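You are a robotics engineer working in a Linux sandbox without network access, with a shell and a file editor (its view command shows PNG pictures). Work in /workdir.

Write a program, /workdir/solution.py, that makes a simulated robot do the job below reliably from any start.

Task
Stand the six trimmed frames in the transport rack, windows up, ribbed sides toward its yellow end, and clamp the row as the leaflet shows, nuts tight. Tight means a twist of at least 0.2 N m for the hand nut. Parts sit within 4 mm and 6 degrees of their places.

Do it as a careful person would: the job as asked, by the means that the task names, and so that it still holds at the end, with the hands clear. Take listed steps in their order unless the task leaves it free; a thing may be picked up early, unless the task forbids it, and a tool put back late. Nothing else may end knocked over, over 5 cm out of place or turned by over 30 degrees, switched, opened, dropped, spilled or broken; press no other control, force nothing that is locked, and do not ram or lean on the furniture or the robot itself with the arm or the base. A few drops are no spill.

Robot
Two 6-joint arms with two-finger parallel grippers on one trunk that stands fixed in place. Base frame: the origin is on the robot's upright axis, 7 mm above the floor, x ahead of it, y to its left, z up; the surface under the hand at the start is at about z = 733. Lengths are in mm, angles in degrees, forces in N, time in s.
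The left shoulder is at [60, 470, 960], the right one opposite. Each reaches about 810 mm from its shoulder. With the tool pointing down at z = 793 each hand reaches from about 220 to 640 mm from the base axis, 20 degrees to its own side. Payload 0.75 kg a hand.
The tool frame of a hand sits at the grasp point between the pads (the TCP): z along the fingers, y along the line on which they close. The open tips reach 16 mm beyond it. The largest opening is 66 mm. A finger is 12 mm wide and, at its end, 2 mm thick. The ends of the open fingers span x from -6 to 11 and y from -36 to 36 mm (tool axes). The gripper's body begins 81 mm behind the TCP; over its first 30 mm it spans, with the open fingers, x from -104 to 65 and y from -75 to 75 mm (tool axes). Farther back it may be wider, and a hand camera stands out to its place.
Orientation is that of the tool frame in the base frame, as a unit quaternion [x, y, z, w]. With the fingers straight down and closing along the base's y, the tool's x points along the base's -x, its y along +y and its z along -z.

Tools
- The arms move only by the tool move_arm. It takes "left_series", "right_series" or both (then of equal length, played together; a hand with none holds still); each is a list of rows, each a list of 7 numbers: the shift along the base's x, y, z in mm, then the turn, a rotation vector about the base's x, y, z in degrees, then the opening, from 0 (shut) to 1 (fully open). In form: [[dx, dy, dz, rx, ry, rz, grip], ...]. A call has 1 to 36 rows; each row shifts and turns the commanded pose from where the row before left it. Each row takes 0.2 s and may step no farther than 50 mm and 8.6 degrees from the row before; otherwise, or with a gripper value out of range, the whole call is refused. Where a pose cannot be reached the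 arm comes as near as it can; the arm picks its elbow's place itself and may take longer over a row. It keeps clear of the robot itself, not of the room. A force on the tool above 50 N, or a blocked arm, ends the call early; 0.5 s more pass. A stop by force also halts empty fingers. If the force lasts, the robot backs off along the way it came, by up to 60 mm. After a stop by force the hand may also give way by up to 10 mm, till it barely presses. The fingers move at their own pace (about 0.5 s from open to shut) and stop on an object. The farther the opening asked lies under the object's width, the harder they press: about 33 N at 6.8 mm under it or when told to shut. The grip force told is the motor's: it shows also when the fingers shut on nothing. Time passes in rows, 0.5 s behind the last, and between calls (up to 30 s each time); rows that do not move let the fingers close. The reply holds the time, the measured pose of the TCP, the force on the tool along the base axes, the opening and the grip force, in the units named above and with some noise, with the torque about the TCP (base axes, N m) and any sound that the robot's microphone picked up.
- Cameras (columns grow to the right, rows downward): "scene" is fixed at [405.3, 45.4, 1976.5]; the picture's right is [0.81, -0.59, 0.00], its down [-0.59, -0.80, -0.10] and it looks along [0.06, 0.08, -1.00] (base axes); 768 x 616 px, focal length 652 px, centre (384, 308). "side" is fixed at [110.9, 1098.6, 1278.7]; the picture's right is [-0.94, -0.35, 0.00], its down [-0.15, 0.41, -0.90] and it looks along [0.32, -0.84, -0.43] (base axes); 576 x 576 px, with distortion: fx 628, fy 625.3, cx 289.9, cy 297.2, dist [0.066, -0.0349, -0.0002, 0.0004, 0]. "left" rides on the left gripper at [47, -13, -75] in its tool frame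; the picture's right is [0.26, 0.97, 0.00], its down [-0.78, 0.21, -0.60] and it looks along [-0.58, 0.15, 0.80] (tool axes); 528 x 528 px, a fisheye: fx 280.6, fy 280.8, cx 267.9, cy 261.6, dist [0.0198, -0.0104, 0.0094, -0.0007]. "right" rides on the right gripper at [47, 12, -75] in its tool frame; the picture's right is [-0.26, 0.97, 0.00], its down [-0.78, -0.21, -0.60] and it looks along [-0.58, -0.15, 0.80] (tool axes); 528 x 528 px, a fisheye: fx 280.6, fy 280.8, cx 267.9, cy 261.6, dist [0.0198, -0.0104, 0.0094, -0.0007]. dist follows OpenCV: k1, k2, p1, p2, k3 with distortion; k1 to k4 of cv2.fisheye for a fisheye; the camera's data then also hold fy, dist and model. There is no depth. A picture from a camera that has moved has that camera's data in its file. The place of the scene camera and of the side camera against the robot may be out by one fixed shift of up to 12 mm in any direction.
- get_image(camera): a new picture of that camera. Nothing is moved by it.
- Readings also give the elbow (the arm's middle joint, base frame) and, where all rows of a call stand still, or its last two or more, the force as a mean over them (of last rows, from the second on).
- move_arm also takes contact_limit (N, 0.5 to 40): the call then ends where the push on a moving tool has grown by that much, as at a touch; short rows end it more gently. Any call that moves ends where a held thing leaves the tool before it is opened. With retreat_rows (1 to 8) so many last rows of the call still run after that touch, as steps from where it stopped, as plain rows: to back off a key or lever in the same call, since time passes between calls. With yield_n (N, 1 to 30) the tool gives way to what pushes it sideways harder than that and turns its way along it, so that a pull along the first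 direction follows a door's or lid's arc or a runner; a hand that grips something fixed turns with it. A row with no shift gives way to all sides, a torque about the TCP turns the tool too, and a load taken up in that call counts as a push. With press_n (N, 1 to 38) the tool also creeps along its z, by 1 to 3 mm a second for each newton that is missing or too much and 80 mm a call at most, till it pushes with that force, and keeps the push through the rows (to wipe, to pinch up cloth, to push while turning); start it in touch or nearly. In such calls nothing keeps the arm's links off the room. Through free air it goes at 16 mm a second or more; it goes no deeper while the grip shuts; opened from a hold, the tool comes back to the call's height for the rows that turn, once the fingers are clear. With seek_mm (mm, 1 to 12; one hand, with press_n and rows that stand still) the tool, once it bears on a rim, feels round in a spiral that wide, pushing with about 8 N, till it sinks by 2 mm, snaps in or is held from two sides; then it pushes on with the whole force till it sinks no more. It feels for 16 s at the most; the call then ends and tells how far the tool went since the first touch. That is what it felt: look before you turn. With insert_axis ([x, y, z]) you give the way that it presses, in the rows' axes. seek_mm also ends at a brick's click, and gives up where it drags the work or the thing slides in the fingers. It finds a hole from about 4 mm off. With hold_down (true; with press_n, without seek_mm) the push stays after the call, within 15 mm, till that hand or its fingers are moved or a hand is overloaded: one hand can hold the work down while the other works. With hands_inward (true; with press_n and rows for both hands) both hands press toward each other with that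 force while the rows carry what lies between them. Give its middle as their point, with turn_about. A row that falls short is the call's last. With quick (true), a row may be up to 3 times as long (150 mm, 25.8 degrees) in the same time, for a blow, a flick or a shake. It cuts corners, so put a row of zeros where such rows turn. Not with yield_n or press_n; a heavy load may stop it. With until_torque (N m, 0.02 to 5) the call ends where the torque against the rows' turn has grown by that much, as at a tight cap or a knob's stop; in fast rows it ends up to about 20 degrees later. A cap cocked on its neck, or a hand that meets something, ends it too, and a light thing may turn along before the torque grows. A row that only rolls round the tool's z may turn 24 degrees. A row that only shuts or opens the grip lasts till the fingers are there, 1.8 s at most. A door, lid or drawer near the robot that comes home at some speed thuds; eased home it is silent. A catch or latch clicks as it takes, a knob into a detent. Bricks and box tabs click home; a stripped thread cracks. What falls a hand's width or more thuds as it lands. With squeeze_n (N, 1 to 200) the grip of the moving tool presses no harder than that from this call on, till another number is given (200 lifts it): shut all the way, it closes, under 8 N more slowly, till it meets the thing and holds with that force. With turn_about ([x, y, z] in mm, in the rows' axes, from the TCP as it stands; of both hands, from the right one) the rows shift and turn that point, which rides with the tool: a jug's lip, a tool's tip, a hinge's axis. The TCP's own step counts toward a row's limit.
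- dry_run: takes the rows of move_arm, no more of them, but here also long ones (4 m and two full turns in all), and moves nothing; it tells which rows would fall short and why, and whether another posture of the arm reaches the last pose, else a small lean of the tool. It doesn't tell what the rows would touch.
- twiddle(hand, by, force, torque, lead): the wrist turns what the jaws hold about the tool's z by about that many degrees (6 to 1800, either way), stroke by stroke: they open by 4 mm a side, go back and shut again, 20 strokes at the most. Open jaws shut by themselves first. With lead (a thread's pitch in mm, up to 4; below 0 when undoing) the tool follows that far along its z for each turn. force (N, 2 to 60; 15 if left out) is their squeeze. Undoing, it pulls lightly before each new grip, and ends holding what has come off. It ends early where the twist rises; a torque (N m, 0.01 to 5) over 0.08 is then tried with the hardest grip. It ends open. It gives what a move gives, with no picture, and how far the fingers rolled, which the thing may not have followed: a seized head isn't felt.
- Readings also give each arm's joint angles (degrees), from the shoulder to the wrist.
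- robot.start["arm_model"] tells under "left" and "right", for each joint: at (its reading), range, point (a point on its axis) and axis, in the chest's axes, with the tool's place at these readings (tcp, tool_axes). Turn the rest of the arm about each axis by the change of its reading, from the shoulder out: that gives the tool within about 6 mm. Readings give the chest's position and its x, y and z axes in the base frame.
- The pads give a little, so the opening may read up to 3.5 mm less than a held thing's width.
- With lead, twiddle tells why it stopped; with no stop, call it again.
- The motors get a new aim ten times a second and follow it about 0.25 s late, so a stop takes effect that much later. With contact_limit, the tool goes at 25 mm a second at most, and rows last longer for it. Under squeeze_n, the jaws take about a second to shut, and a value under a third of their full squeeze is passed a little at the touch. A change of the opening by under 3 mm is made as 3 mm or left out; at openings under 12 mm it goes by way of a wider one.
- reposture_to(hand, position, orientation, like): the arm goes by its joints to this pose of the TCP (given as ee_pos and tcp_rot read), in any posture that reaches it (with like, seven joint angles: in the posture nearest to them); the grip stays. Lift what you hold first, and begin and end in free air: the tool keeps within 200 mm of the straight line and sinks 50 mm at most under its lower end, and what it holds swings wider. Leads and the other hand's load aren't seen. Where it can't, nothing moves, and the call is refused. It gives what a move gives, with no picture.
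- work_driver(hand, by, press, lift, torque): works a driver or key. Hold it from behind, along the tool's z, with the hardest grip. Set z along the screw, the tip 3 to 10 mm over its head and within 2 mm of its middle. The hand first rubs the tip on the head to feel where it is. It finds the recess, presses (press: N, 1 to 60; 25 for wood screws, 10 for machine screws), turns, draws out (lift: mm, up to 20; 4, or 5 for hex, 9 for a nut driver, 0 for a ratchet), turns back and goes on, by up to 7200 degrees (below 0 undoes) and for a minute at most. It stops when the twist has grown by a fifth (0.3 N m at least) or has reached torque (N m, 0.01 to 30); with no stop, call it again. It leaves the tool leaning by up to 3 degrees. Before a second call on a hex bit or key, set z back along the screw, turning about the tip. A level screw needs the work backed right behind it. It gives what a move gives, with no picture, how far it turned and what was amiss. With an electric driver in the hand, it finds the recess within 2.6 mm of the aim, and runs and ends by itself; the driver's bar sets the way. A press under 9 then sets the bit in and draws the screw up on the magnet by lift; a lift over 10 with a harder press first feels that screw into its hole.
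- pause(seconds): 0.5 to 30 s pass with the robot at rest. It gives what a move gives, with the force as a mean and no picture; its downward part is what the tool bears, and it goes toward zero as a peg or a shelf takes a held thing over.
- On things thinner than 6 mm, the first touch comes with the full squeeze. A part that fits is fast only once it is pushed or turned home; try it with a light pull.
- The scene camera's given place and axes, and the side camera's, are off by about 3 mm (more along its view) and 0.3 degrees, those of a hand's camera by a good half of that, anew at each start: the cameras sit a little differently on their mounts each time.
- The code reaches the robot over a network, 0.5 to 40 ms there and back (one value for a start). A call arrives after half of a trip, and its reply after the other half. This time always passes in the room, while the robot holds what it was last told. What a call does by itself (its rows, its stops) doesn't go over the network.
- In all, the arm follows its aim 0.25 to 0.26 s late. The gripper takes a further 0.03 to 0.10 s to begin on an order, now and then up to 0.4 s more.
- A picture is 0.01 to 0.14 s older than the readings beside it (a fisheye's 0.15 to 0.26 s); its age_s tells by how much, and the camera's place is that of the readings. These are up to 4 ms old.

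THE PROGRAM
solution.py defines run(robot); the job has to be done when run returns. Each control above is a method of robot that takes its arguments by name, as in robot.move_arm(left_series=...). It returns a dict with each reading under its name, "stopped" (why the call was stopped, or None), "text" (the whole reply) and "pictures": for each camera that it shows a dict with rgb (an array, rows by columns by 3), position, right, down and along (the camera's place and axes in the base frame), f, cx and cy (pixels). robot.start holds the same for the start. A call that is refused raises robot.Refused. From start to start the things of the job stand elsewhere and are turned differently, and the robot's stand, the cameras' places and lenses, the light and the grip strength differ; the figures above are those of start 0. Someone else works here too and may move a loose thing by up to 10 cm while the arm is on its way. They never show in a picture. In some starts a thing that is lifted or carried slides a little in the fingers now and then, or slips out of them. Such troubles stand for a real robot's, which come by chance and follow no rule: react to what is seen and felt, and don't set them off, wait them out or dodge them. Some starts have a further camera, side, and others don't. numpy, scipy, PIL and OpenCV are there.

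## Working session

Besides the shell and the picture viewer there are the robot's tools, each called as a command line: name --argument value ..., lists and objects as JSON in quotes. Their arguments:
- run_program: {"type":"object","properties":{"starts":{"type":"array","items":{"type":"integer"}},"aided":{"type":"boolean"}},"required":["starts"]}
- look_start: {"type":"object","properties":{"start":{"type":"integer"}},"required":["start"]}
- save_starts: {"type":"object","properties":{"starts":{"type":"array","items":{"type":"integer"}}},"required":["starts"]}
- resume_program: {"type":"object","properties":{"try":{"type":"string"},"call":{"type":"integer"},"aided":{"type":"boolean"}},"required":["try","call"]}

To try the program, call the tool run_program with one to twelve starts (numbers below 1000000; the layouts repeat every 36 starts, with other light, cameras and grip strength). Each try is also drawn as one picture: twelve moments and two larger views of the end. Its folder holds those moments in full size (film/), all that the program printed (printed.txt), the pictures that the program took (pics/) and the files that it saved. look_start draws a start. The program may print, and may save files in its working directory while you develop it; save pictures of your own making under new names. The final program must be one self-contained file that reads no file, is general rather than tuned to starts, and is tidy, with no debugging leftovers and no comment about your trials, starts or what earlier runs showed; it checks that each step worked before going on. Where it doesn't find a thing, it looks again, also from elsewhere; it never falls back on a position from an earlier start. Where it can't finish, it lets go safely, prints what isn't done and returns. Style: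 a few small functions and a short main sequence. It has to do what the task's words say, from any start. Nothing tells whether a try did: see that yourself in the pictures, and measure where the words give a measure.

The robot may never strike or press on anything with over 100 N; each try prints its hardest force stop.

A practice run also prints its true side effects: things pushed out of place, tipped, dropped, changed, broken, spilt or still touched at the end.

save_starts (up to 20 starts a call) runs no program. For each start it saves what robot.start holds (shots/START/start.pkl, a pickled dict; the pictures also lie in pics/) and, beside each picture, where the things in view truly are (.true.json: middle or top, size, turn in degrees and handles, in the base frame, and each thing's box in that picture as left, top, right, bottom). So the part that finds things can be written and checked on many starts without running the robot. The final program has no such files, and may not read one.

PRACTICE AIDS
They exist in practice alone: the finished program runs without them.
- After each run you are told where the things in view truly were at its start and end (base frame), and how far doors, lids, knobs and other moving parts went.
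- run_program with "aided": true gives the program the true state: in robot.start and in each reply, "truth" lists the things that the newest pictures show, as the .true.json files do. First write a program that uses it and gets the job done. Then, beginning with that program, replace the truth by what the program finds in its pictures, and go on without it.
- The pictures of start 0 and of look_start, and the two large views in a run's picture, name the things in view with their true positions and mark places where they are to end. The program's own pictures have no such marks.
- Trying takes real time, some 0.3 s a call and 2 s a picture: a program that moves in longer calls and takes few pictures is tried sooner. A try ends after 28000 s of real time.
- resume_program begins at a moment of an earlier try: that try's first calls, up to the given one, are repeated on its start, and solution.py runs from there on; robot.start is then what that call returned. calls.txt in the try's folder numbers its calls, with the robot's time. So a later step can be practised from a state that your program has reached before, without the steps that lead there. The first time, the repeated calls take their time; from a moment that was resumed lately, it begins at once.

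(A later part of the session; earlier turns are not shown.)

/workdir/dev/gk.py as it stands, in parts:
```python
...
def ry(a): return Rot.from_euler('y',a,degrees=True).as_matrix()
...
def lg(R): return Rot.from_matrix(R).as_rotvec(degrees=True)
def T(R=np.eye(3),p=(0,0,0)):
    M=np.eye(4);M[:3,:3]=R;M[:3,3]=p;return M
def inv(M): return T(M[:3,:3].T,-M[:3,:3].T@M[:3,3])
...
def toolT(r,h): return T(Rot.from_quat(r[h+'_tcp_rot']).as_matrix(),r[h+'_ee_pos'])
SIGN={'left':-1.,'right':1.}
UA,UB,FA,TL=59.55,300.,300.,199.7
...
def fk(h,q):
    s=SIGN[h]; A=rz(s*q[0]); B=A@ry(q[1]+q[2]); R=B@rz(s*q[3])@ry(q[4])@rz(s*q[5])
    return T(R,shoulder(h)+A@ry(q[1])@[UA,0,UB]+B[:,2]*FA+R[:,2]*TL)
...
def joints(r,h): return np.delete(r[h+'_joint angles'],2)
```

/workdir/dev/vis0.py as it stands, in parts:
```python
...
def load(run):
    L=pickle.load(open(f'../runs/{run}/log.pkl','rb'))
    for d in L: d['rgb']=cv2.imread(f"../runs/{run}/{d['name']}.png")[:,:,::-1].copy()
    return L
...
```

run_program --starts '[0,4,9]' --aided true

```text
start 0: the program ran to its end; ended at 494 s after 298 calls; force stops 0; side effects: none; picture: runs/008_start0/film.png
truly, at the start (base frame, mm): transport rack middle [503.0, 78.0, 828.0], turned -92.0 degrees; trimmed frame middle [507.0, 354.0, 808.0], turned -6.0 degrees; trimmed frame middle [461.0, 425.0, 808.0], turned 177.0 degrees; trimmed frame middle [478.0, 510.0, 808.0], turned -3.0 degrees; trimmed frame middle [521.0, 621.0, 808.0], turned 157.0 degrees; trimmed frame middle [366.0, -274.0, 751.0], turned 96.0 degrees; trimmed frame middle [642.0, -257.0, 751.0], turned -22.0 degrees; foam pad middle [362.0, 228.0, 778.0], turned -1.0 degrees; spacer tube middle [319.0, 591.0, 821.0], turned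 -88.0 degrees; foam pad middle [367.0, 23.0, 778.0], turned 1.0 degrees; spacer tube middle [321.0, 531.0, 821.0], turned -88.0 degrees; hold-down bar middle [306.0, 116.0, 741.0], turned -85.0 degrees; hand nut middle [283.0, 351.0, 741.0], turned -136.0 degrees; hand nut middle [312.0, 415.0, 741.0], turned 14.0 degrees; peg board middle [320.0, 561.0, 753.0], turned -88.0 degrees; leaflet middle [782.0, 247.0, 866.0], turned -93.0 degrees
truly, at the end (base frame, mm): transport rack middle [503.0, 78.0, 828.0], turned -92.0 degrees; trimmed frame middle [507.0, 354.0, 808.0], turned -6.0 degrees; trimmed frame middle [461.0, 425.0, 808.0], turned 177.0 degrees; trimmed frame middle [478.0, 510.0, 808.0], turned -3.0 degrees; trimmed frame middle [521.0, 621.0, 808.0], turned 157.0 degrees; trimmed frame middle [366.0, -274.0, 751.0], turned 96.0 degrees; trimmed frame middle [642.0, -257.0, 751.0], turned -22.0 degrees; foam pad middle [362.0, 228.0, 778.0], turned -1.0 degrees; spacer tube middle [319.0, 591.0, 821.0], turned -88.0 degrees; foam pad middle [367.0, 23.0, 778.0], turned 1.0 degrees; spacer tube middle [321.0, 531.0, 821.0], turned -88.0 degrees; hold-down bar middle [306.0, 116.0, 741.0], turned -85.0 degrees; hand nut middle [283.0, 351.0, 741.0], turned -136.0 degrees; hand nut middle [312.0, 415.0, 741.0], turned 14.0 degrees; peg board middle [320.0, 561.0, 753.0], turned -88.0 degrees
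time: 1.7
left_ee_pos: [491.2, 625.3, 1116.4]
left_tcp_rot: [-0.168, 0.958, 0.039, 0.227]
left_ft_force: [2.5, -0.4, -4.2]
left_ft_torque: [-0.04, 0.36, 0.07]
left_opening: 66.0
left_finger_force: 0.0
left_joint angles: [-19.8, 2.2, 0.0, 80.6, 0.1, 70.5, 0.0]
left_elbow: [127.0, 493.9, 1257.9]
right
time: 3.9
left_ee_pos: [491.0, 626.0, 1116.7]
left_tcp_rot: [-0.169, 0.958, 0.039, 0.229]
left_ft_force: [4.2, 0.4, -2.4]
left_ft_torque: [-0.07, 0.36, -0.01]
left_opening: 66.0
left_finger_force: 0.0
left_joint angles: [-20.0, 2.2, 0.0, 80.6, 0.2, 70.5, 0.0]
left_elbow: [127.0, 493.9, 1257.9]
right
486.90000000000003 [-0.15915809  0.13189458  0.20039518 -0.03458926 -0.0149289   0.12631652]
0.6999999999999886 [-0.15915809  0.03189458  0.10039518 -0.03458926 -0.1149289  -0.07368348]
0.8000000000000114 [-0.25915809  0.03189458  0.10039518 -0.13458926 -0.2149289  -0.17368348]
0.6999999999999886 [-0.18235653  2.71222342  0.74842318  0.32644189  0.04090629 -0.2662475 ]
0.6999999999999886 [-0.08235653  2.61222342  0.64842318  0.12644189 -0.05909371  0.0337525 ]
0.8000000000000114 [-0.28235653  1.71222342  0.14842318  0.22644189 -0.45909371 -0.5662475 ]

start 4: the program ran to its end; ended at 500 s after 298 calls; force stops 0; side effects: none; picture: runs/008_start4/film.png
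truly, at the start (base frame, mm): transport rack middle [532.0, -22.0, 831.0], turned -103.0 degrees; trimmed frame middle [584.0, 194.0, 811.0], turned -11.0 degrees; trimmed frame middle [644.0, 259.0, 811.0], turned 165.0 degrees; trimmed frame middle [616.0, 337.0, 811.0], turned -13.0 degrees; trimmed frame middle [639.0, 391.0, 811.0], turned 167.0 degrees; trimmed frame middle [313.0, -322.0, 754.0], turned -96.0 degrees; trimmed frame middle [530.0, -388.0, 754.0], turned -64.0 degrees; foam pad middle [426.0, 110.0, 781.0], turned -14.0 degrees; spacer tube middle [450.0, 360.0, 824.0], turned -107.0 degrees; foam pad middle [373.0, -117.0, 781.0], turned -12.0 degrees; spacer tube middle [432.0, 303.0, 824.0], turned -107.0 degrees; hold-down bar middle [335.0, -16.0, 744.0], turned -101.0 degrees; hand nut middle [376.0, 222.0, 744.0], turned 170.0 degrees; hand nut middle [647.0, 472.0, 744.0], turned -150.0 degrees; red knob middle [607.0, 814.0, 746.0], turned -102.0 degrees
truly, at the end (base frame, mm): transport rack middle [532.0, -22.0, 831.0], turned -103.0 degrees; trimmed frame middle [584.0, 194.0, 811.0], turned -11.0 degrees; trimmed frame middle [644.0, 259.0, 811.0], turned 165.0 degrees; trimmed frame middle [616.0, 337.0, 811.0], turned -13.0 degrees; trimmed frame middle [639.0, 391.0, 811.0], turned 167.0 degrees; trimmed frame middle [313.0, -322.0, 754.0], turned -96.0 degrees; trimmed frame middle [530.0, -388.0, 754.0], turned -64.0 degrees; foam pad middle [426.0, 110.0, 781.0], turned -14.0 degrees; spacer tube middle [450.0, 360.0, 824.0], turned -107.0 degrees; foam pad middle [373.0, -117.0, 781.0], turned -12.0 degrees; spacer tube middle [432.0, 303.0, 824.0], turned -107.0 degrees; hold-down bar middle [335.0, -16.0, 744.0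], turned -101.0 degrees; hand nut middle [376.0, 222.0, 744.0], turned 170.0 degrees; hand nut middle [647.0, 472.0, 744.0], turned -150.0 degrees; red knob middle [607.0, 814.0, 746.0], turned -102.0 degrees; white cog middle [715.0, 797.0, 746.0], turned -102.0 degrees
time: 1.3
left_ee_pos: [489.1, 628.4, 1116.6]
left_tcp_rot: [-0.167, 0.959, 0.039, 0.227]
left_ft_force: [1.5, 1.7, -4.5]
left_ft_torque: [0.02, 0.35, -0.04]
left_opening: 66.0
left_finger_force: 0.0
left_joint angles: [-20.4, 2.0, 0.0, 80.8, 0.2, 70.6, -0.6]
left_elbow: [126.1, 493.9, 1258.1]
right
time: 3.6
left_ee_pos: [490.0, 627.7, 1118.2]
left_tcp_rot: [-0.167, 0.958, 0.04, 0.229]
left_ft_force: [0.9, 1.0, -4.6]
left_ft_torque: [-0.01, 0.31, -0.02]
left_opening: 66.0
left_finger_force: 0.1
left_joint angles: [-20.2, 2.0, 0.0, 80.6, 0.2, 70.6, -0.5]
left_elbow: [126.1, 493.9, 1258.1]
right
492.2 [-0.15915809  0.03189458  0.40039518  0.06541074 -0.2149289   0.02631652]
0.6999999999999886 [-0.05915809  0.23189458  0.30039518 -0.03458926 -0.1149289   0.02631652]
0.8000000000000114 [-0.15915809  0.03189458  0.20039518 -0.13458926 -0.3149289  -0.07368348]
0.8000000000000114 [-0.08235653  2.41222342  0.64842318  0.52644189 -0.05909371 -0.4662475 ]
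0.6999999999999886 [-0.08235653  2.31222342  0.54842318  0.22644189 -0.15909371  0.0337525 ]
0.8000000000000114 [-0.08235653  1.41222342 -0.15157682  0.02644189  0.14090629 -0.1662475 ]

start 9: the program ran to its end; ended at 496 s after 298 calls; force stops 0; side effects: none; picture: runs/008_start9/film.png
truly, at the start (base frame, mm): transport rack middle [487.0, 42.0, 840.0], turned -81.0 degrees; trimmed frame middle [422.0, 261.0, 820.0], turned 12.0 degrees; trimmed frame middle [493.0, 387.0, 820.0], turned -169.0 degrees; trimmed frame middle [406.0, 431.0, 820.0], turned 11.0 degrees; trimmed frame middle [468.0, 539.0, 820.0], turned -148.0 degrees; trimmed frame middle [401.0, -287.0, 763.0], turned -76.0 degrees; trimmed frame middle [683.0, -267.0, 763.0], turned 179.0 degrees; foam pad middle [304.0, 118.0, 790.0], turned 14.0 degrees; spacer tube middle [230.0, 462.0, 833.0], turned -92.0 degrees; foam pad middle [362.0, -74.0, 790.0], turned 6.0 degrees; spacer tube middle [228.0, 402.0, 833.0], turned -92.0 degrees; hold-down bar middle [271.0, 16.0, 753.0], turned -80.0 degrees; hand nut middle [222.0, 283.0, 753.0], turned 9.0 degrees; hand nut middle [330.0, 343.0, 753.0], turned -173.0 degrees; peg board middle [229.0, 432.0, 765.0], turned -92.0 degrees
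truly, at the end (base frame, mm): transport rack middle [487.0, 42.0, 840.0], turned -81.0 degrees; trimmed frame middle [422.0, 261.0, 820.0], turned 12.0 degrees; trimmed frame middle [493.0, 387.0, 820.0], turned -169.0 degrees; trimmed frame middle [406.0, 431.0, 820.0], turned 11.0 degrees; trimmed frame middle [468.0, 539.0, 820.0], turned -148.0 degrees; trimmed frame middle [401.0, -287.0, 763.0], turned -76.0 degrees; trimmed frame middle [683.0, -267.0, 763.0], turned 179.0 degrees; foam pad middle [304.0, 118.0, 790.0], turned 14.0 degrees; spacer tube middle [230.0, 462.0, 833.0], turned -92.0 degrees; foam pad middle [362.0, -74.0, 790.0], turned 6.0 degrees; spacer tube middle [228.0, 402.0, 833.0], turned -92.0 degrees; hold-down bar middle [271.0, 16.0, 753.0], turned -80.0 degrees; hand nut middle [222.0, 283.0, 753.0], turned 9.0 degrees; hand nut middle [330.0, 343.0, 753.0], turned -173.0 degrees
time: 2.1
left_ee_pos: [490.1, 625.8, 1117.8]
left_tcp_rot: [-0.168, 0.958, 0.039, 0.228]
left_ft_force: [0.4, -0.9, -4.5]
left_ft_torque: [-0.09, 0.39, 0.0]
left_opening: 66.0
left_finger_force: 0.2
left_joint angles: [-20.0, 2.0, 0.0, 80.7, 0.2, 70.6, -0.2]
left_elbow: [126.1, 493.9, 1257.9]
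right
time: 4.4
left_ee_pos: [490.3, 626.1, 1117.9]
left_tcp_rot: [-0.168, 0.958, 0.038, 0.229]
left_ft_force: [0.5, -1.6, -5.9]
left_ft_torque: [-0.1, 0.4, 0.05]
left_opening: 66.0
left_finger_force: 0.0
left_joint angles: [-20.0, 2.0, 0.0, 80.7, 0.2, 70.5, -0.2]
left_elbow: [126.1, 493.9, 1257.9]
right_
487.6 [-0.15915809  0.23189458  0.50039518  0.16541074 -0.1149289  -0.27368348]
0.6999999999999886 [-0.25915809  0.13189458  0.40039518  0.06541074 -0.1149289  -0.27368348]
0.6999999999999886 [-0.05915809  0.13189458  0.00039518 -0.13458926 -0.3149289  -0.37368348]
0.8000000000000114 [-0.08235653  2.71222342  0.64842318  1.02644189  0.04090629 -0.8662475 ]
0.6999999999999886 [-0.18235653  2.61222342  0.44842318  0.42644189 -0.05909371 -0.3662475 ]
0.8000000000000114 [-0.18235653  1.71222342  0.24842318 -0.47355811 -0.55909371  0.4337525 ]
```

View /workdir/dev/m.png

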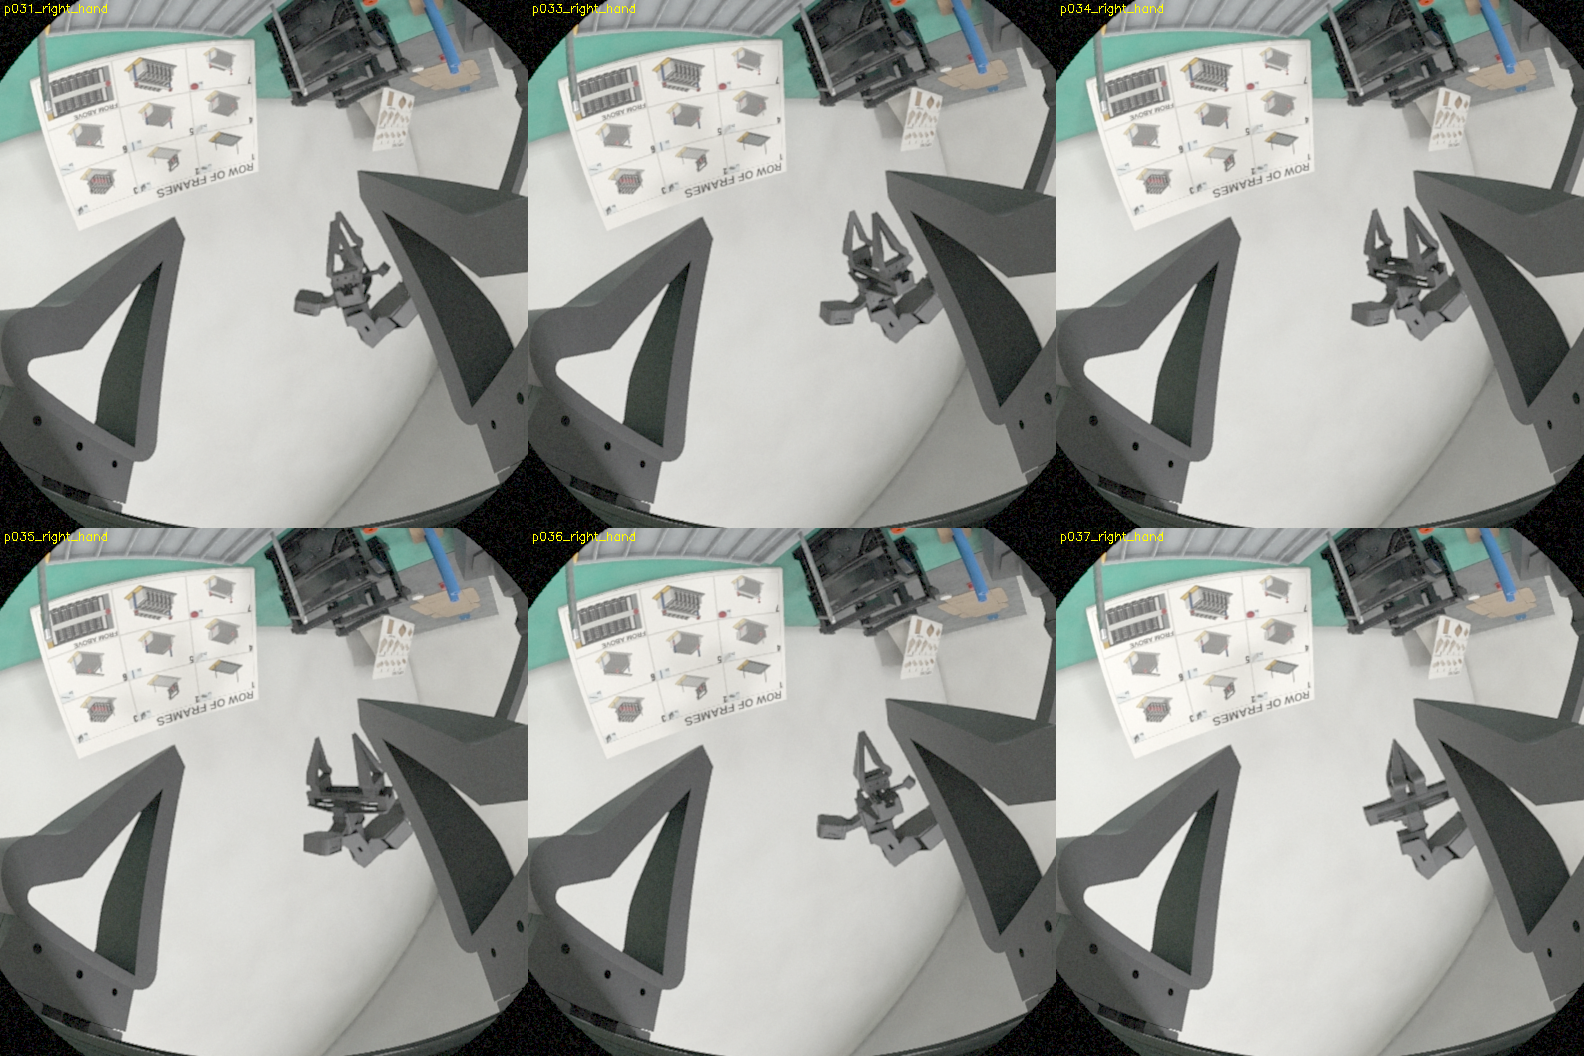

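```bash
cd /workdir/dev; cat > fr.py <<'E'
from gk import *
np.set_printoptions(suppress=True,precision=2,linewidth=200)
def fine(r,h):
    q=joints(r,h).astype(float); M=toolT(r,h)
    def res(x):
        A=fk(h,x); return np.r_[(A-M)[:3,3]/.3,lg(A[:3,:3]@M[:3,:3].T)/.08,(x-q)/.05]
    return least_squares(res,q).x
def grav(h,q):
    def U(q):
        s=SIGN[h]; M=fk(h,q); e=(ry(q[1])@[UA,0,UB])[2]; f=ry(q[1]+q[2])[2,2]*FA
        return np.array([e,f,M[2,2]*200,M[2,0]*100])
    return np.array([(U(q-e*.01)-U(q+e*.01))/np.radians(.02) for e in np.eye(6)])/300
for st in(0,4,9):
  L=pickle.load(open(f'../runs/008_start{st}/fr.pkl','rb'))
  for h in SIGN:
    C=np.array([a[h] for a,r in L]); Q=np.array([joints(r,h) for a,r in L]); E=Q-C; S=np.sign(np.diff(C,axis=0,prepend=C[:1])); G=np.array([grav(h,q) for q in Q])
    if st==0 and h=='left': print(np.c_[E,S][:27])
    k=np.arange(len(L))%9; use=(k==2)|(k==6)|(k==1)|(k==5)
    for j in range(6):
        g=G[:,j]; cols=[i for i in range(4) if abs(g[:,i]).max()>1e-3]
        w=np.array([1,.6,.2,0]); tau=abs(g@w)
        A=np.c_[g[:,cols],-S[:,j],-S[:,j]*tau]; c=np.linalg.lstsq(A[use],E[use,j],rcond=1e-6)[0]
        print(st,h,j,c,'rms %.3f'%(A@c-E[:,j])[use].std(),'by step',np.array([((E[:,j]-A@c)*S[:,j])[k==i].mean() for i in range(9)]))
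E
python3 fr.py
```

```text
[[-0.24  1.8   0.06  0.6  -0.17 -0.22  0.    0.    0.    0.    0.    0.  ]
 [-0.24  1.9   0.96  0.4   0.33 -0.02  1.   -1.   -1.   -1.   -1.    1.  ]
 [-0.24  1.7   0.86  0.5   0.13 -0.12  1.   -1.   -1.   -1.   -1.    1.  ]
 [-0.14  1.9   0.66  0.4   0.33 -0.02  1.   -1.   -1.   -1.   -1.    1.  ]
 [-0.19  1.95  0.71  0.45  0.28 -0.07  1.   -1.   -1.   -1.   -1.    1.  ]
 [ 0.11 -0.05  0.21  0.15 -0.22  0.13 -1.    1.    1.    1.    1.   -1.  ]
 [ 0.21  0.05  0.01  0.05 -0.22  0.23 -1.    1.    1.    1.    1.   -1.  ]
 [ 0.21  0.05  0.01 -0.05 -0.22  0.33 -1.    1.    1.    1.    1.   -1.  ]
 [ 0.26  0.    0.26 -0.1  -0.27  0.38 -1.    1.    1.    1.    1.   -1.  ]
 [-0.15  0.1   0.84  0.08  0.51  0.78  1.    1.   -1.   -1.   -1.   -1.  ]
 [-0.05  2.2   0.84 -0.32  0.51  0.28  1.   -1.   -1.    1.   -1.   -1.  ]
 [-0.15  2.2   0.74  0.18  0.41 -0.12  1.   -1.   -1.    1.   -1.   -1.  ]
 [ 0.05  2.2   0.84 -0.02  0.61  0.18  1.   -1.   -1.    1.   -1.   -1.  ]
 [ 0.    2.15  0.79  0.03  0.66  0.23  1.   -1.   -1.    1.   -1.   -1.  ]
 [ 0.1  -0.35  0.39  0.43 -0.24 -0.37 -1.    1.    1.   -1.    1.    1.  ]
 [ 0.1  -0.25  0.39  0.53 -0.44 -0.27 -1.    1.    1.   -1.    1.    1.  ]
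 [ 0.1  -0.15  0.29  0.23 -0.44 -0.17 -1.    1.    1.   -1.    1.    1.  ]
 [-0.05 -0.2   0.44  0.18 -0.49 -0.22 -1.    1.    1.   -1.    1.    1.  ]
 [-0.07  0.5   0.7   0.66  0.48 -0.74  1.    1.   -1.   -1.   -1.    1.  ]
 [ 0.03  2.8   0.2   0.26 -0.62 -0.14 -1.   -1.    1.   -1.    1.    1.  ]
 [ 0.13  2.8   0.1   0.36 -0.52 -0.14 -1.   -1.    1.   -1.    1.    1.  ]
 [ 0.03  2.8   0.2   0.26 -0.52 -0.34 -1.   -1.    1.   -1.    1.    1.  ]
 [ 0.08  2.85  0.35 -0.29 -0.17  0.51 -1.   -1.    1.   -1.    1.    1.  ]
 [-0.12  0.45  0.75  0.01  0.23  0.01  1.    1.   -1.    1.   -1.   -1.  ]
 [-0.12  0.35  0.95 -0.29  0.43  0.21  1.    1.   -1.    1.   -1.   -1.  ]
 [-0.12  0.45  0.85 -0.49  0.53  0.41  1.    1.   -1.    1.   -1.   -1.  ]
 [-0.17  0.4   0.8   0.56 -0.02 -0.64  1.    1.   -1.    1.   -1.   -1.  ]]
0 left 0 [0.19 0.  ] rms 0.111 by step [-0.01  0.02 -0.04  0.01  0.03  0.02  0.01 -0.    0.02]
0 left 1 [1.16 0.75 0.19 0.32 0.46 0.68] rms 0.239 by step [ 0.07 -0.06  0.    0.03  0.04  0.01  0.05  0.07  0.07]
0 left 2 [ 0.47  0.11 -0.44  1.32 -1.49] rms 0.429 by step [-0.01 -0.04 -0.07  0.03  0.03  0.    0.1   0.11  0.17]
0 left 3 [ 0.38 -0.15  0.13  0.89] rms 0.276 by step [-0.1  -0.1  -0.1   0.01  0.01  0.15  0.05  0.12  0.15]
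0 left 4 [0.2  0.16 0.19 1.16] rms 0.274 by step [ 0.02  0.03  0.04 -0.01  0.01 -0.05 -0.02 -0.01  0.03]
0 left 5 [ 0.25  0.15 -0.  ] rms 0.327 by step [-0.13  0.01 -0.01 -0.01  0.03  0.04 -0.04 -0.05 -0.01]
0 right 0 [0.13 0.  ] rms 0.184 by step [-0.01  0.    0.02  0.    0.   -0.02  0.   -0.    0.01]
0 right 1 [ 0.83  0.73  0.24 -0.44  0.61  0.5 ] rms 0.214 by step [ 0.   -0.04 -0.01  0.03  0.02 -0.01  0.05  0.07  0.09]
0 right 2 [ 0.55  0.07  0.66  1.43 -1.71] rms 0.375 by step [-0.14  0.06  0.06  0.08  0.08 -0.11 -0.01  0.05  0.12]
0 right 3 [ 0.68 -0.7   0.06  1.04] rms 0.331 by step [-0.08 -0.1  -0.03 -0.   -0.03  0.06  0.08  0.09  0.12]
0 right 4 [ 0.59 -0.83  0.25 -0.43] rms 0.260 by step [-0.06  0.04 -0.    0.07  0.07 -0.01 -0.03 -0.03 -0.01]
0 right 5 [-0.45  0.12  0.  ] rms 0.405 by step [-0.25  0.03 -0.05 -0.02 -0.02 -0.05  0.06  0.04  0.08]
4 left 0 [0.16 0.  ] rms 0.113 by step [-0.01 -0.03  0.01  0.    0.03  0.01  0.01  0.03  0.03]
4 left 1 [1.   0.69 0.4  0.41 0.47 0.56] rms 0.265 by step [ 0.01 -0.1  -0.01 -0.01 -0.02  0.05  0.05  0.12  0.16]
4 left 2 [ 0.58 -0.17 -1.3  -1.09  2.2 ] rms 0.472 by step [-0.   -0.12 -0.    0.03  0.09  0.1   0.02  0.15  0.16]
4 left 3 [ 0.5  -0.18  0.14  1.05] rms 0.286 by step [-0.03 -0.04 -0.09 -0.02  0.07  0.08  0.04  0.14  0.13]
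4 left 4 [0.05 0.7  0.25 0.36] rms 0.293 by step [-0.05  0.05  0.    0.04  0.09 -0.04 -0.02  0.01  0.04]
4 left 5 [0.5  0.15 0.  ] rms 0.327 by step [-0.09  0.06 -0.02 -0.02  0.06 -0.01 -0.02  0.05  0.01]
4 right 0 [0.14 0.  ] rms 0.171 by step [ 0.03  0.    0.02  0.02  0.04 -0.01 -0.01 -0.02 -0.01]
4 right 1 [ 0.88  0.69  0.1  -0.47  0.65  0.36] rms 0.241 by step [ 0.05 -0.01  0.05  0.04  0.05 -0.09  0.05  0.08  0.1 ]
4 right 2 [ 0.5   0.31  0.82  1.2  -1.34] rms 0.409 by step [-0.04 -0.    0.03  0.04  0.06 -0.05  0.03  0.13  0.2 ]
4 right 3 [ 0.74 -0.75  0.17  0.35] rms 0.306 by step [-0.01 -0.06 -0.06 -0.01  0.    0.07  0.04  0.09  0.11]
4 right 4 [ 0.48 -0.46  0.19  0.56] rms 0.278 by step [-0.06  0.07  0.02  0.09  0.07  0.01 -0.1  -0.07 -0.02]
4 right 5 [-0.33  0.16  0.  ] rms 0.392 by step [-0.1   0.02  0.    0.    0.07  0.03 -0.06 -0.01  0.02]
9 left 0 [0.13 0.  ] rms 0.097 by step [-0.01  0.01 -0.02 -0.01 -0.01  0.    0.01  0.01  0.02]
9 left 1 [1.08 0.62 0.5  0.43 0.44 0.52] rms 0.163 by step [ 0.02  0.01 -0.05  0.01  0.07 -0.    0.05  0.07  0.08]
9 left 2 [ 0.58 -0.26 -0.95  0.4   0.07] rms 0.263 by step [ 0.01  0.   -0.02  0.03  0.04 -0.01  0.03  0.14  0.22]
9 left 3 [ 0.49 -0.12  0.02  1.36] rms 0.286 by step [-0.19 -0.07 -0.1  -0.11 -0.12  0.1   0.07  0.13  0.11]
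9 left 4 [0.23 0.49 0.26 0.3 ] rms 0.261 by step [ 0.03 -0.01  0.02  0.09  0.1   0.04 -0.04  0.03  0.04]
9 left 5 [ 0.49  0.18 -0.  ] rms 0.285 by step [-0.14  0.01 -0.05  0.02  0.05 -0.01  0.04  0.14  0.14]
9 right 0 [0.16 0.  ] rms 0.180 by step [-0.    0.    0.01  0.03  0.02 -0.   -0.01  0.01 -0.01]
9 right 1 [ 0.94  0.64  0.39 -0.42  0.63  0.43] rms 0.207 by step [ 0.03 -0.01 -0.03  0.01  0.02 -0.03  0.08  0.08  0.09]
9 right 2 [ 0.53 -0.11  0.72 -0.42  1.3 ] rms 0.324 by step [ 0.04  0.01  0.02  0.06  0.13 -0.08  0.05  0.07  0.08]
9 right 3 [ 0.7  -0.66  0.17  0.22] rms 0.354 by step [-0.06 -0.13 -0.05 -0.12 -0.09  0.07  0.12  0.1   0.11]
9 right 4 [ 0.66 -0.87  0.27 -1.18] rms 0.251 by step [ 0.01  0.03  0.04  0.05  0.03  0.   -0.08 -0.05 -0.07]
9 right 5 [-0.36  0.2   0.  ] rms 0.395 by step [-0.15  0.   -0.03  0.05  0.03  0.02  0.01  0.03  0.01]
```

```bash
cd /workdir/dev; sed -i 's/^for st in(0,4,9):/if __name__=="__main__":\n for st in(0,4,9):/' fr.py; cat > fr2.py <<'E'
from fr import *
L=pickle.load(open(f'../runs/008_start4/fr.pkl','rb')); h='right'
C=np.array([a[h] for a,r in L]); Q=np.array([joints(r,h) for a,r in L]); E=Q-C; S=np.sign(np.diff(C,axis=0,prepend=C[:1]))
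for k in range(30):
    a,b=E[9*k+2],E[9*k+6]; r=L[9*k+2][1]; M=toolT(r,h); A=fk(h,Q[9*k+2])
    print(C[9*k+2].round().astype(int),'mid',(a+b)/2,'band',(b-a)/2*S[9*k+2],(inv(A)@M)[:3,3].round(1),lg(A[:3,:3].T@M[:3,:3]).round(1))
print(np.c_[Q,C][36:54]); print([L[i][1]['chest axes'][0] for i in range(0,100,9)])
E
python3 fr2.py
```

```text
[-12  36  33 -11  55  -5] mid [-0.03  1.51  0.67  0.14 -0.04 -0.15] band [ 0.13  0.53 -1.12  0.47  0.93 -0.23] [-0.2  0.2 -0.1] [0. 0. 0.]
[ -2  57  30 -79  83 -30] mid [-0.02  1.87  0.02  0.63  0.06 -0.26] band [0.12 1.18 0.62 0.27 0.33 0.07] [-0.5 -0.  -0.1] [-0.   0.  -0.1]
[  7   7 100 -69  50 -36] mid [-0.13  1.29  0.26  0.22 -0.1  -0.1 ] band [0.07 1.02 0.38 0.17 0.07 0.22] [0.  0.5 0.6] [-0.1 -0.  -0.1]
[  -2   25   85 -101   74   77] mid [ 0.04  1.24  0.57  0.38 -0.13 -0.04] band [0.18 1.18 0.27 0.08 0.27 0.42] [0.4 0.3 0.1] [-0.2  0.  -0.1]
[  1   1 113 -85  63 104] mid [-0.1   0.93  0.38  0.37 -0.3  -0.36] band [0.13 0.98 0.48 0.23 0.12 0.17] [-0.1 -0.1 -0.4] [-0.   0.   0.1]
[ -2  10 107 -90  52 -19] mid [-0.24  1.07  0.4   0.25 -0.28 -0.2 ] band [0.02 1.02 0.42 0.33 0.53 0.23] [0.2 0.2 0.3] [ 0.  -0.   0.1]
[-20 -19 118 -39  65  85] mid [-0.73  0.65  0.32  0.59 -0.58 -0.8 ] band [ 0.08  0.78  0.48  0.13  0.27 -0.08] [ 0.3 -0.2  0.5] [ 0.1 -0.  -0. ]
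[  -4   12   93  -68   61 -148] mid [-0.3   1.12  0.64 -0.02 -0.25  0.05] band [0.18 0.92 0.18 0.38 0.33 0.53] [-0.1 -0.1  0.1] [ 0.1 -0.1  0.1]
[   0    7   91  -31   98 -101] mid [-0.21  0.9   0.36  0.13 -0.17 -0.17] band [0.13 0.83 0.38 0.22 0.18 0.12] [-0.3  0.   0.3] [-0. -0. -0.]
[-15  22  59  28  71  54] mid [-0.23  1.28  0.51  0.12  0.07 -0.3 ] band [0.12 1.23 0.58 0.18 0.08 0.32] [-0.3 -0.1  0.2] [ 0.  -0.1 -0.1]
[ -6  42  43  87  58 107] mid [-0.16  1.46  1.03  0.03 -0.13 -0.47] band [ 0.17  0.97 -0.18  0.38  0.22  0.52] [-0.2  0.   0.2] [ 0.1 -0.1  0.1]
[  14   -2   92  -31   85 -135] mid [-0.24  0.92  0.57  0.06  0.01 -0.08] band [0.13 0.77 0.38 0.18 0.17 0.27] [-0.  -0.2  0. ] [-0.1  0.   0. ]
[ -14   34   53   83   85 -110] mid [-0.25  1.56  0.22 -0.68  0.2   0.06] band [ 0.23  0.93 -0.17  0.18  0.27  0.42] [-0.4  0.3  0.2] [-0.1 -0.1  0. ]
[  1 -19 117 -11  54 -65] mid [-0.53  0.45  0.73  0.3  -0.16 -0.73] band [0.28 0.72 0.42 0.07 0.22 0.23] [0.3 0.3 0.5] [-0.   0.  -0.1]
[ 14  46  42 -88 100 103] mid [-0.18  0.84  1.62  0.75 -0.49  0.64] band [0.18 1.28 0.43 0.23 0.17 0.32] [-0.2 -0.1 -0.3] [-0.1 -0.   0. ]
[-23  22  97 -83  81  49] mid [-0.35  1.1   0.33  0.51 -0.33 -0.29] band [0.18 0.97 0.48 0.23 0.38 0.07] [-0.4  0.4 -0.1] [-0.1 -0.2  0.1]
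[-20 -24 124 -79  60 -39] mid [-0.31  0.58  0.22  0.4  -0.21 -0.46] band [0.07 0.72 0.38 0.23 0.33 0.08] [ 0.1 -0.   0.3] [-0.1  0.   0.1]
[  2  22  63 -25  96  71] mid [-0.21  0.79  0.87  0.37 -0.12 -0.22] band [0.07 1.03 0.23 0.12 0.02 0.07] [-0.1  0.3 -0. ] [ 0.1 -0.1  0. ]
[  14  -13  128 -116   33   11] mid [-0.17  0.52  0.56  0.16 -0.14 -0.23] band [ 0.28  0.83  0.48 -0.02  0.18  0.23] [-0.1  0.1  0. ] [ 0.  -0.1  0.1]
[-26   9  78 -24  68 102] mid [-0.4   0.9   0.58  0.69 -0.13 -0.74] band [-0.02  1.02  0.58  0.32  0.17 -0.02] [ 0.2 -0.   0.4] [0.  0.  0.1]
[-13   1  92 -32 102  77] mid [-0.29  0.86  0.29  0.26 -0.07 -0.45] band [0.08 0.88 0.48 0.08 0.23 0.18] [-0.  -0.3  0.2] [ 0.  -0.1 -0. ]
[ -6  -4  97 -45  75 -27] mid [-0.37  0.91  0.13  0.46  0.25 -0.62] band [0.18 0.92 0.57 0.23 0.38 0.43] [-0.1 -0.2 -0.1] [0.1 0.  0. ]
[  6   2  84 -26  83 134] mid [-0.35  0.6   0.69  0.38 -0.05 -0.29] band [0.08 1.02 0.22 0.43 0.27 0.17] [ 0.4 -0.1 -0.3] [-0.   0.   0.1]
[-21  23  54   6  69 -31] mid [-0.13  1.62 -0.01 -0.1   0.79 -0.15] band [0.18 1.03 0.23 0.18 0.23 0.18] [ 0.4 -0.5  0.3] [0.  0.  0.1]
[   6   18   46   -4  104 -148] mid [-0.15  0.98  0.73 -0.24 -0.22 -0.27] band [0.17 0.93 0.28 0.17 0.12 0.12] [-0.4 -0.4  0.3] [ 0.  -0.1 -0. ]
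[  -8   -2   81   13   76 -132] mid [-0.29  0.86  0.42 -0.26  0.13 -0.3 ] band [0.12 0.82 0.38 0.12 0.18 0.17] [0.1 0.2 0.4] [-0.  -0.1  0. ]
[ 3 34 59 86 52 63] mid [-0.23  1.41  0.79  0.14  0.28 -0.33] band [0.17 1.47 0.82 0.28 0.43 0.07] [-0.3  0.4 -0.2] [ 0.1 -0.   0. ]
[  -8   52   34   58   30 -119] mid [-0.2   1.33  0.78 -0.43  0.34 -0.03] band [0.12 1.07 0.32 0.38 0.03 0.28] [-0.3 -0.4 -0.3] [ 0.1 -0.2  0.2]
[-23 -19 116  37  38  73] mid [-0.68  0.8   0.45  1.02  0.58 -1.29] band [0.18 0.77 0.48 0.03 0.07 0.33] [-0.4 -0.   0.2] [ 0.1 -0.1  0.1]
[ 16  34  67 -80  31  59] mid [-0.31  1.29  0.72  0.85 -0.33 -0.79] band [ 0.17  1.08  0.38 -0.22  0.22 -0.32] [-0.5  0.1 -0.1] [-0.  -0.1  0.1]
[[  0.     6.6  110.6  -86.8   61.8  101.8    0.13   4.6  110.7  -87.05  61.63 102.23]
 [  0.7    3.6  112.1  -85.6   62.3  103.     0.93   1.6  112.2  -85.85  62.63 103.23]
 [  1.2    3.   112.6  -85.2   62.7  103.2    1.43   1.1  112.7  -85.35  63.13 103.73]
 [  1.5    2.7  112.8  -84.8   63.1  103.3    1.63   0.9  112.9  -85.15  63.33 103.93]
 [  1.5    2.6  113.1  -84.8   63.1  103.4    1.68   0.85 112.95 -85.1   63.38 103.98]
 [  0.8    3.6  112.5  -85.6   62.   102.9    0.88   3.85 111.45 -86.3   62.38 102.98]
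 [  0.4    4.3  111.8  -86.2   61.7  102.3    0.38   4.35 110.95 -86.8   61.88 102.48]
 [  0.2    4.5  111.6  -86.2   61.6  102.2    0.18   4.55 110.75 -87.    61.68 102.28]
 [  0.2    4.6  111.4  -86.2   61.6  102.2    0.13   4.6  110.7  -87.05  61.63 102.23]
 [ -3.3    7.   105.1  -88.    53.7  -21.    -3.23   6.75 104.52 -88.38  53.46 -20.68]
 [ -2.9    9.5  106.2  -88.8   52.3  -20.4   -2.43   9.75 106.02 -89.58  52.46 -19.68]
 [ -2.2   10.3  106.5  -89.5   52.2  -19.6   -1.93  10.25 106.52 -90.08  51.96 -19.18]
 [ -2.2   10.5  106.8  -89.7   51.6  -19.5   -1.73  10.45 106.72 -90.28  51.76 -18.98]
 [ -2.1   10.6  106.8  -89.7   51.6  -19.3   -1.68  10.5  106.77 -90.33  51.71 -18.93]
 [ -2.5    9.6  106.1  -89.1   52.3  -20.    -2.48   7.5  105.27 -89.13  52.71 -19.93]
 [ -3.2    9.1  105.6  -88.7   52.4  -20.4   -2.98   7.   104.77 -88.63  53.21 -20.43]
 [ -3.3    9.   105.   -88.    52.9  -20.8   -3.18   6.8  104.57 -88.43  53.41 -20.63]
 [ -3.4    9.   105.   -88.    52.9  -20.8   -3.23   6.75 104.52 -88.38  53.46 -20.68]]
[[1.0, 0.0, 0.0], [1.0, 0.0, 0.0], [1.0, 0.0, 0.0], [1.0, 0.0, 0.0], [1.0, 0.0, 0.0], [1.0, 0.0, 0.0], [1.0, 0.0, 0.0], [1.0, 0.0, 0.0], [1.0, 0.0, 0.0], [1.0, 0.0, 0.0], [1.0, 0.0, 0.0], [1.0, 0.0, 0.0]]
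```

```bash
cd /workdir/dev; sed -n 5,9p ../runs/008_start4/calls.txt | cut -c1-600; cat > fr2.py <<'E'
from fr import *
def jac(h,q):
    A=fk(h,q); return np.array([np.r_[(fk(h,q+e*.01)-A)[:3,3],lg(fk(h,q+e*.01)[:3,:3]@A[:3,:3].T)]/.01 for e in np.eye(6)]).T
for st in(0,4,9):
  L=pickle.load(open(f'../runs/008_start{st}/fr.pkl','rb'))
  for h in SIGN:
    C=np.array([a[h] for a,r in L]); Q=np.array([joints(r,h) for a,r in L]); S=np.sign(np.diff(C,axis=0,prepend=C[:1])); G=np.array([grav(h,q) for q in Q]); J=np.array([jac(h,q) for q in (Q+C)/2])
    Y=np.array([np.r_[(toolT(r,h)-fk(h,a[h]))[:3,3],lg(toolT(r,h)[:3,:3]@fk(h,a[h])[:3,:3].T)] for a,r in L])
    tau=G@[1,.65,.25,0]; k=np.arange(len(L))%9; t=np.arange(len(L))/len(L)
    hat=np.maximum(0,1-abs(t[:,None]*4-np.arange(5)))
    A=np.concatenate([J*tau[:,None,:],-J*S[:,None,:],-J*(S*abs(tau))[:,None,:]]+[np.eye(6)*hat[:,i,None,None] for i in range(5)],2); W=np.array([1,1,1,4,4,4])
    use=k>0; c=np.linalg.lstsq((A*W[:,None])[use].reshape(-1,48),(Y*W)[use].ravel(),rcond=1e-6)[0]; R=Y-A@c
    print(st,h,'sag',c[:6],'band',c[6:12],'load',c[12:18],'rms',R[use].std(0)); print('   drift',c[18:24],c[30:36],c[42:])
    if st==4 and h=='right': print(R[36:63]); print(np.corrcoef(R[use].T))
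E
python3 fr2.py
```

```text
5 12.8 s move_arm
6 13.7 s move_arm
7 14.5 s move_arm
8 15.5 s move_arm
9 16.3 s move_arm
0 left sag [-0.    1.07  0.6   2.62  1.13  0.  ] band [0.19 0.64 0.52 0.05 0.2  0.11] load [-0.    0.43 -0.24  1.02 -0.21  0.  ] rms [0.62 0.59 1.05 0.16 0.18 0.17]
   drift [ 0.08  0.33 -0.47  0.14  0.07  0.01] [-0.4   0.01 -0.58  0.06  0.04 -0.01] [ 0.5   0.28 -1.44 -0.07 -0.07  0.19]
0 right sag [-0.    1.05  0.73  2.7   1.08  0.  ] band [0.14 0.61 0.38 0.16 0.22 0.17] load [ 0.    0.43 -0.03 -0.35 -1.16  0.  ] rms [0.67 0.7  1.38 0.19 0.22 0.14]
   drift [-0.27  0.8   0.04  0.06  0.19  0.04] [-0.51 -1.52 -0.38  0.01  0.06  0.  ] [-0.23 -2.8   1.09  0.01 -0.02 -0.05]
4 left sag [-0.    1.04  0.47  2.73  1.16 -0.  ] band [0.16 0.62 0.16 0.11 0.21 0.13] load [-0.    0.37  0.2   0.57 -0.44  0.  ] rms [0.73 0.66 1.45 0.16 0.21 0.18]
   drift [ 0.64  0.03 -1.75  0.11  0.22 -0.04] [-0.53 -0.11 -0.96  0.    0.14 -0.01] [ 0.46  0.57 -1.62 -0.1   0.03  0.23]
4 right sag [-0.    1.04  0.62  2.66  1.24 -0.  ] band [0.14 0.48 0.43 0.17 0.2  0.15] load [ 0.    0.47 -0.11 -0.06 -1.08 -0.  ] rms [0.67 0.65 1.03 0.18 0.19 0.14]
   drift [ 0.11  0.51  0.37 -0.01  0.    0.02] [-0.83 -1.76 -0.08  0.02  0.03  0.04] [-0.51 -2.85  0.26  0.06  0.04  0.03]
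[[ 0.37  1.25  0.58 -0.18  0.11  0.01]
 [ 0.7   0.78  0.04  0.13 -0.06  0.09]
 [ 0.71  1.06  0.65 -0.03  0.08  0.21]
 [ 0.61  1.12  1.03 -0.13  0.1   0.13]
 [-0.54  1.17  0.41 -0.09  0.28  0.16]
 [-1.02  0.16 -0.23  0.23  0.07  0.21]
 [-0.2   0.59  0.1   0.05  0.14  0.21]
 [-0.66  0.94 -0.28  0.24  0.05 -0.09]
 [-0.27  1.29 -0.35  0.27 -0.07  0.06]
 [ 0.   -0.26  0.95 -0.33  0.3  -0.1 ]
 [-1.61 -0.88  1.42  0.26  0.1  -0.08]
 [-0.97 -0.36  1.37 -0.06 -0.07 -0.26]
 [-0.59 -0.92  0.56  0.2   0.12 -0.06]
 [-0.34 -0.81  0.07  0.05  0.01 -0.1 ]
 [ 0.19  0.23 -0.46 -0.08  0.12  0.05]
 [ 0.52 -0.48 -0.51 -0.    0.11  0.22]
 [ 0.87 -0.39  0.49  0.27 -0.1  -0.02]
 [ 0.68 -0.24 -0.28  0.22  0.04  0.01]
 [-0.17 -1.49  1.32  0.01 -0.23  0.2 ]
 [-1.11 -0.8   0.77 -0.18 -0.3   0.02]
 [-0.39 -1.37  0.61  0.12  0.01  0.19]
 [-0.   -1.48  0.83  0.02 -0.1   0.18]
 [-0.43 -1.55 -0.01  0.07  0.04  0.01]
 [ 1.29 -0.56 -0.63  0.06  0.23 -0.04]
 [ 0.61 -0.48 -0.22 -0.02 -0.2   0.14]
 [ 1.08 -0.63  0.18  0.17 -0.03  0.07]
 [ 0.65 -0.69  0.03  0.31 -0.04  0.12]]
[[ 1.   -0.03 -0.08 -0.15  0.    0.16]
 [-0.03  1.   -0.02  0.1  -0.    0.07]
 [-0.08 -0.02  1.    0.06 -0.51 -0.07]
 [-0.15  0.1   0.06  1.   -0.09 -0.01]
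 [ 0.   -0.   -0.51 -0.09  1.   -0.05]
 [ 0.16  0.07 -0.07 -0.01 -0.05  1.  ]]
9 left sag [-0.    1.07  0.47  2.8   1.26 -0.  ] band [0.14 0.48 0.2  0.04 0.24 0.14] load [-0.    0.43  0.28  0.77 -0.58 -0.  ] rms [0.48 0.48 1.24 0.16 0.21 0.17]
   drift [ 0.11  0.29 -0.83  0.11  0.06 -0.02] [-0.68  0.14 -0.64  0.04  0.13  0.01] [ 0.1   0.44 -1.26 -0.11 -0.06  0.25]
9 right sag [-0.    1.05  0.7   2.64  1.58  0.  ] band [0.16 0.51 0.33 0.15 0.26 0.17] load [-0.    0.5   0.01 -0.17 -1.22  0.  ] rms [0.51 0.53 1.02 0.18 0.2  0.16]
   drift [ 0.33  0.83  0.31 -0.04  0.14 -0.03] [-0.57 -1.55  0.16  0.03 -0.04  0.01] [ 0.   -2.78  0.6   0.09  0.02  0.03]
```

```bash
cd /workdir/dev; cat > fr3.py <<'E'
from fr import *
A=[]
for st in(0,4,9):
    L=pickle.load(open(f'../runs/008_start{st}/fr.pkl','rb')); h='right'
    C=np.array([a[h] for a,r in L]); Q=np.array([joints(r,h) for a,r in L])
    Y=np.array([np.r_[(toolT(r,h)-fk(h,a[h]))[:3,3],lg(toolT(r,h)[:3,:3]@fk(h,a[h])[:3,:3].T)] for a,r in L])
    k=np.arange(len(L))%9; i=np.where((k==4)|(k==8))[0]
    A.append(np.c_[Y[i]-Y[i-1],(Q-C)[i]-(Q-C)[i-1]]); print(A[-1].std(0))
print([round(np.corrcoef(A[0][:,j],A[1][:,j])[0,1],2) for j in range(12)],[round(np.corrcoef(A[2][:,j],A[1][:,j])[0,1],2) for j in range(12)])
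print(np.c_[A[0][:12,6:],A[1][:12,6:],A[2][:12,6:]])
E
python3 fr3.py
```

```text
[0.35 0.48 0.59 0.12 0.14 0.11 0.07 0.09 0.17 0.17 0.1  0.18]
[0.38 0.44 0.73 0.14 0.13 0.12 0.07 0.09 0.12 0.18 0.11 0.19]
[0.36 0.39 0.55 0.13 0.11 0.1  0.05 0.09 0.13 0.13 0.06 0.09]
[np.float64(0.17), np.float64(0.31), np.float64(0.24), np.float64(0.13), np.float64(0.23), np.float64(0.18), np.float64(0.13), np.float64(0.31), np.float64(0.2), np.float64(0.11), np.float64(0.11), np.float64(0.24)] [np.float64(-0.13), np.float64(0.15), np.float64(-0.04), np.float64(0.17), np.float64(-0.13), np.float64(0.05), np.float64(-0.28), np.float64(-0.17), np.float64(0.07), np.float64(-0.09), np.float64(0.05), np.float64(-0.08)]
[[ 0.05  0.15 -0.05 -0.05 -0.05 -0.05  0.05  0.05  0.15  0.05 -0.25 -0.05 -0.05 -0.35  0.65  0.05 -0.15 -0.05]
 [-0.05  0.45 -0.75  0.05  0.25 -0.05  0.05  0.15 -0.25 -0.05  0.05  0.05 -0.05 -0.05  0.05  0.05  0.05  0.05]
 [-0.05 -0.05  0.05 -0.05  0.05 -0.05  0.05  0.05 -0.05 -0.05  0.05  0.05  0.05 -0.05  0.15 -0.05  0.05  0.05]
 [-0.05  0.05 -0.15 -0.05 -0.05  0.35 -0.05  0.05 -0.05  0.05 -0.05 -0.05  0.05 -0.05  0.15 -0.05 -0.05  0.05]
 [ 0.05  0.15  0.05 -0.35  0.05  0.15  0.05  0.25 -0.05  0.05  0.15 -0.15  0.05 -0.05 -0.05  0.05  0.05  0.05]
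 [ 0.05  0.05  0.05  0.05  0.05 -0.05  0.05  0.05  0.05 -0.15 -0.05  0.35 -0.05 -0.05  0.05 -0.05 -0.05 -0.05]
 [-0.05 -0.05  0.05  0.05 -0.05 -0.05  0.05  0.05 -0.15 -0.05  0.05 -0.05 -0.05  0.05  0.05 -0.05  0.05 -0.05]
 [-0.15 -0.05  0.35 -0.25 -0.05  0.05 -0.05 -0.05  0.15  0.05 -0.05 -0.05 -0.05 -0.05  0.15 -0.15 -0.05  0.05]
 [-0.05 -0.05 -0.05  0.05 -0.05 -0.05 -0.05 -0.05  0.25 -0.05 -0.05  0.05 -0.05  0.05 -0.05 -0.05 -0.05 -0.05]
 [ 0.05 -0.05  0.05  0.05  0.05  0.05  0.05  0.05 -0.15  0.05  0.05  0.05  0.05 -0.05  0.05  0.05  0.05 -0.05]
 [-0.05 -0.05 -0.05  0.25 -0.05 -0.15  0.05  0.05 -0.05  0.05  0.05  0.15 -0.05 -0.05  0.05 -0.25  0.05 -0.05]
 [ 0.05 -0.05  0.05 -0.05 -0.05  0.05 -0.05  0.05  0.05 -0.05 -0.05  0.05  0.05  0.05  0.05 -0.05  0.05  0.05]]
```

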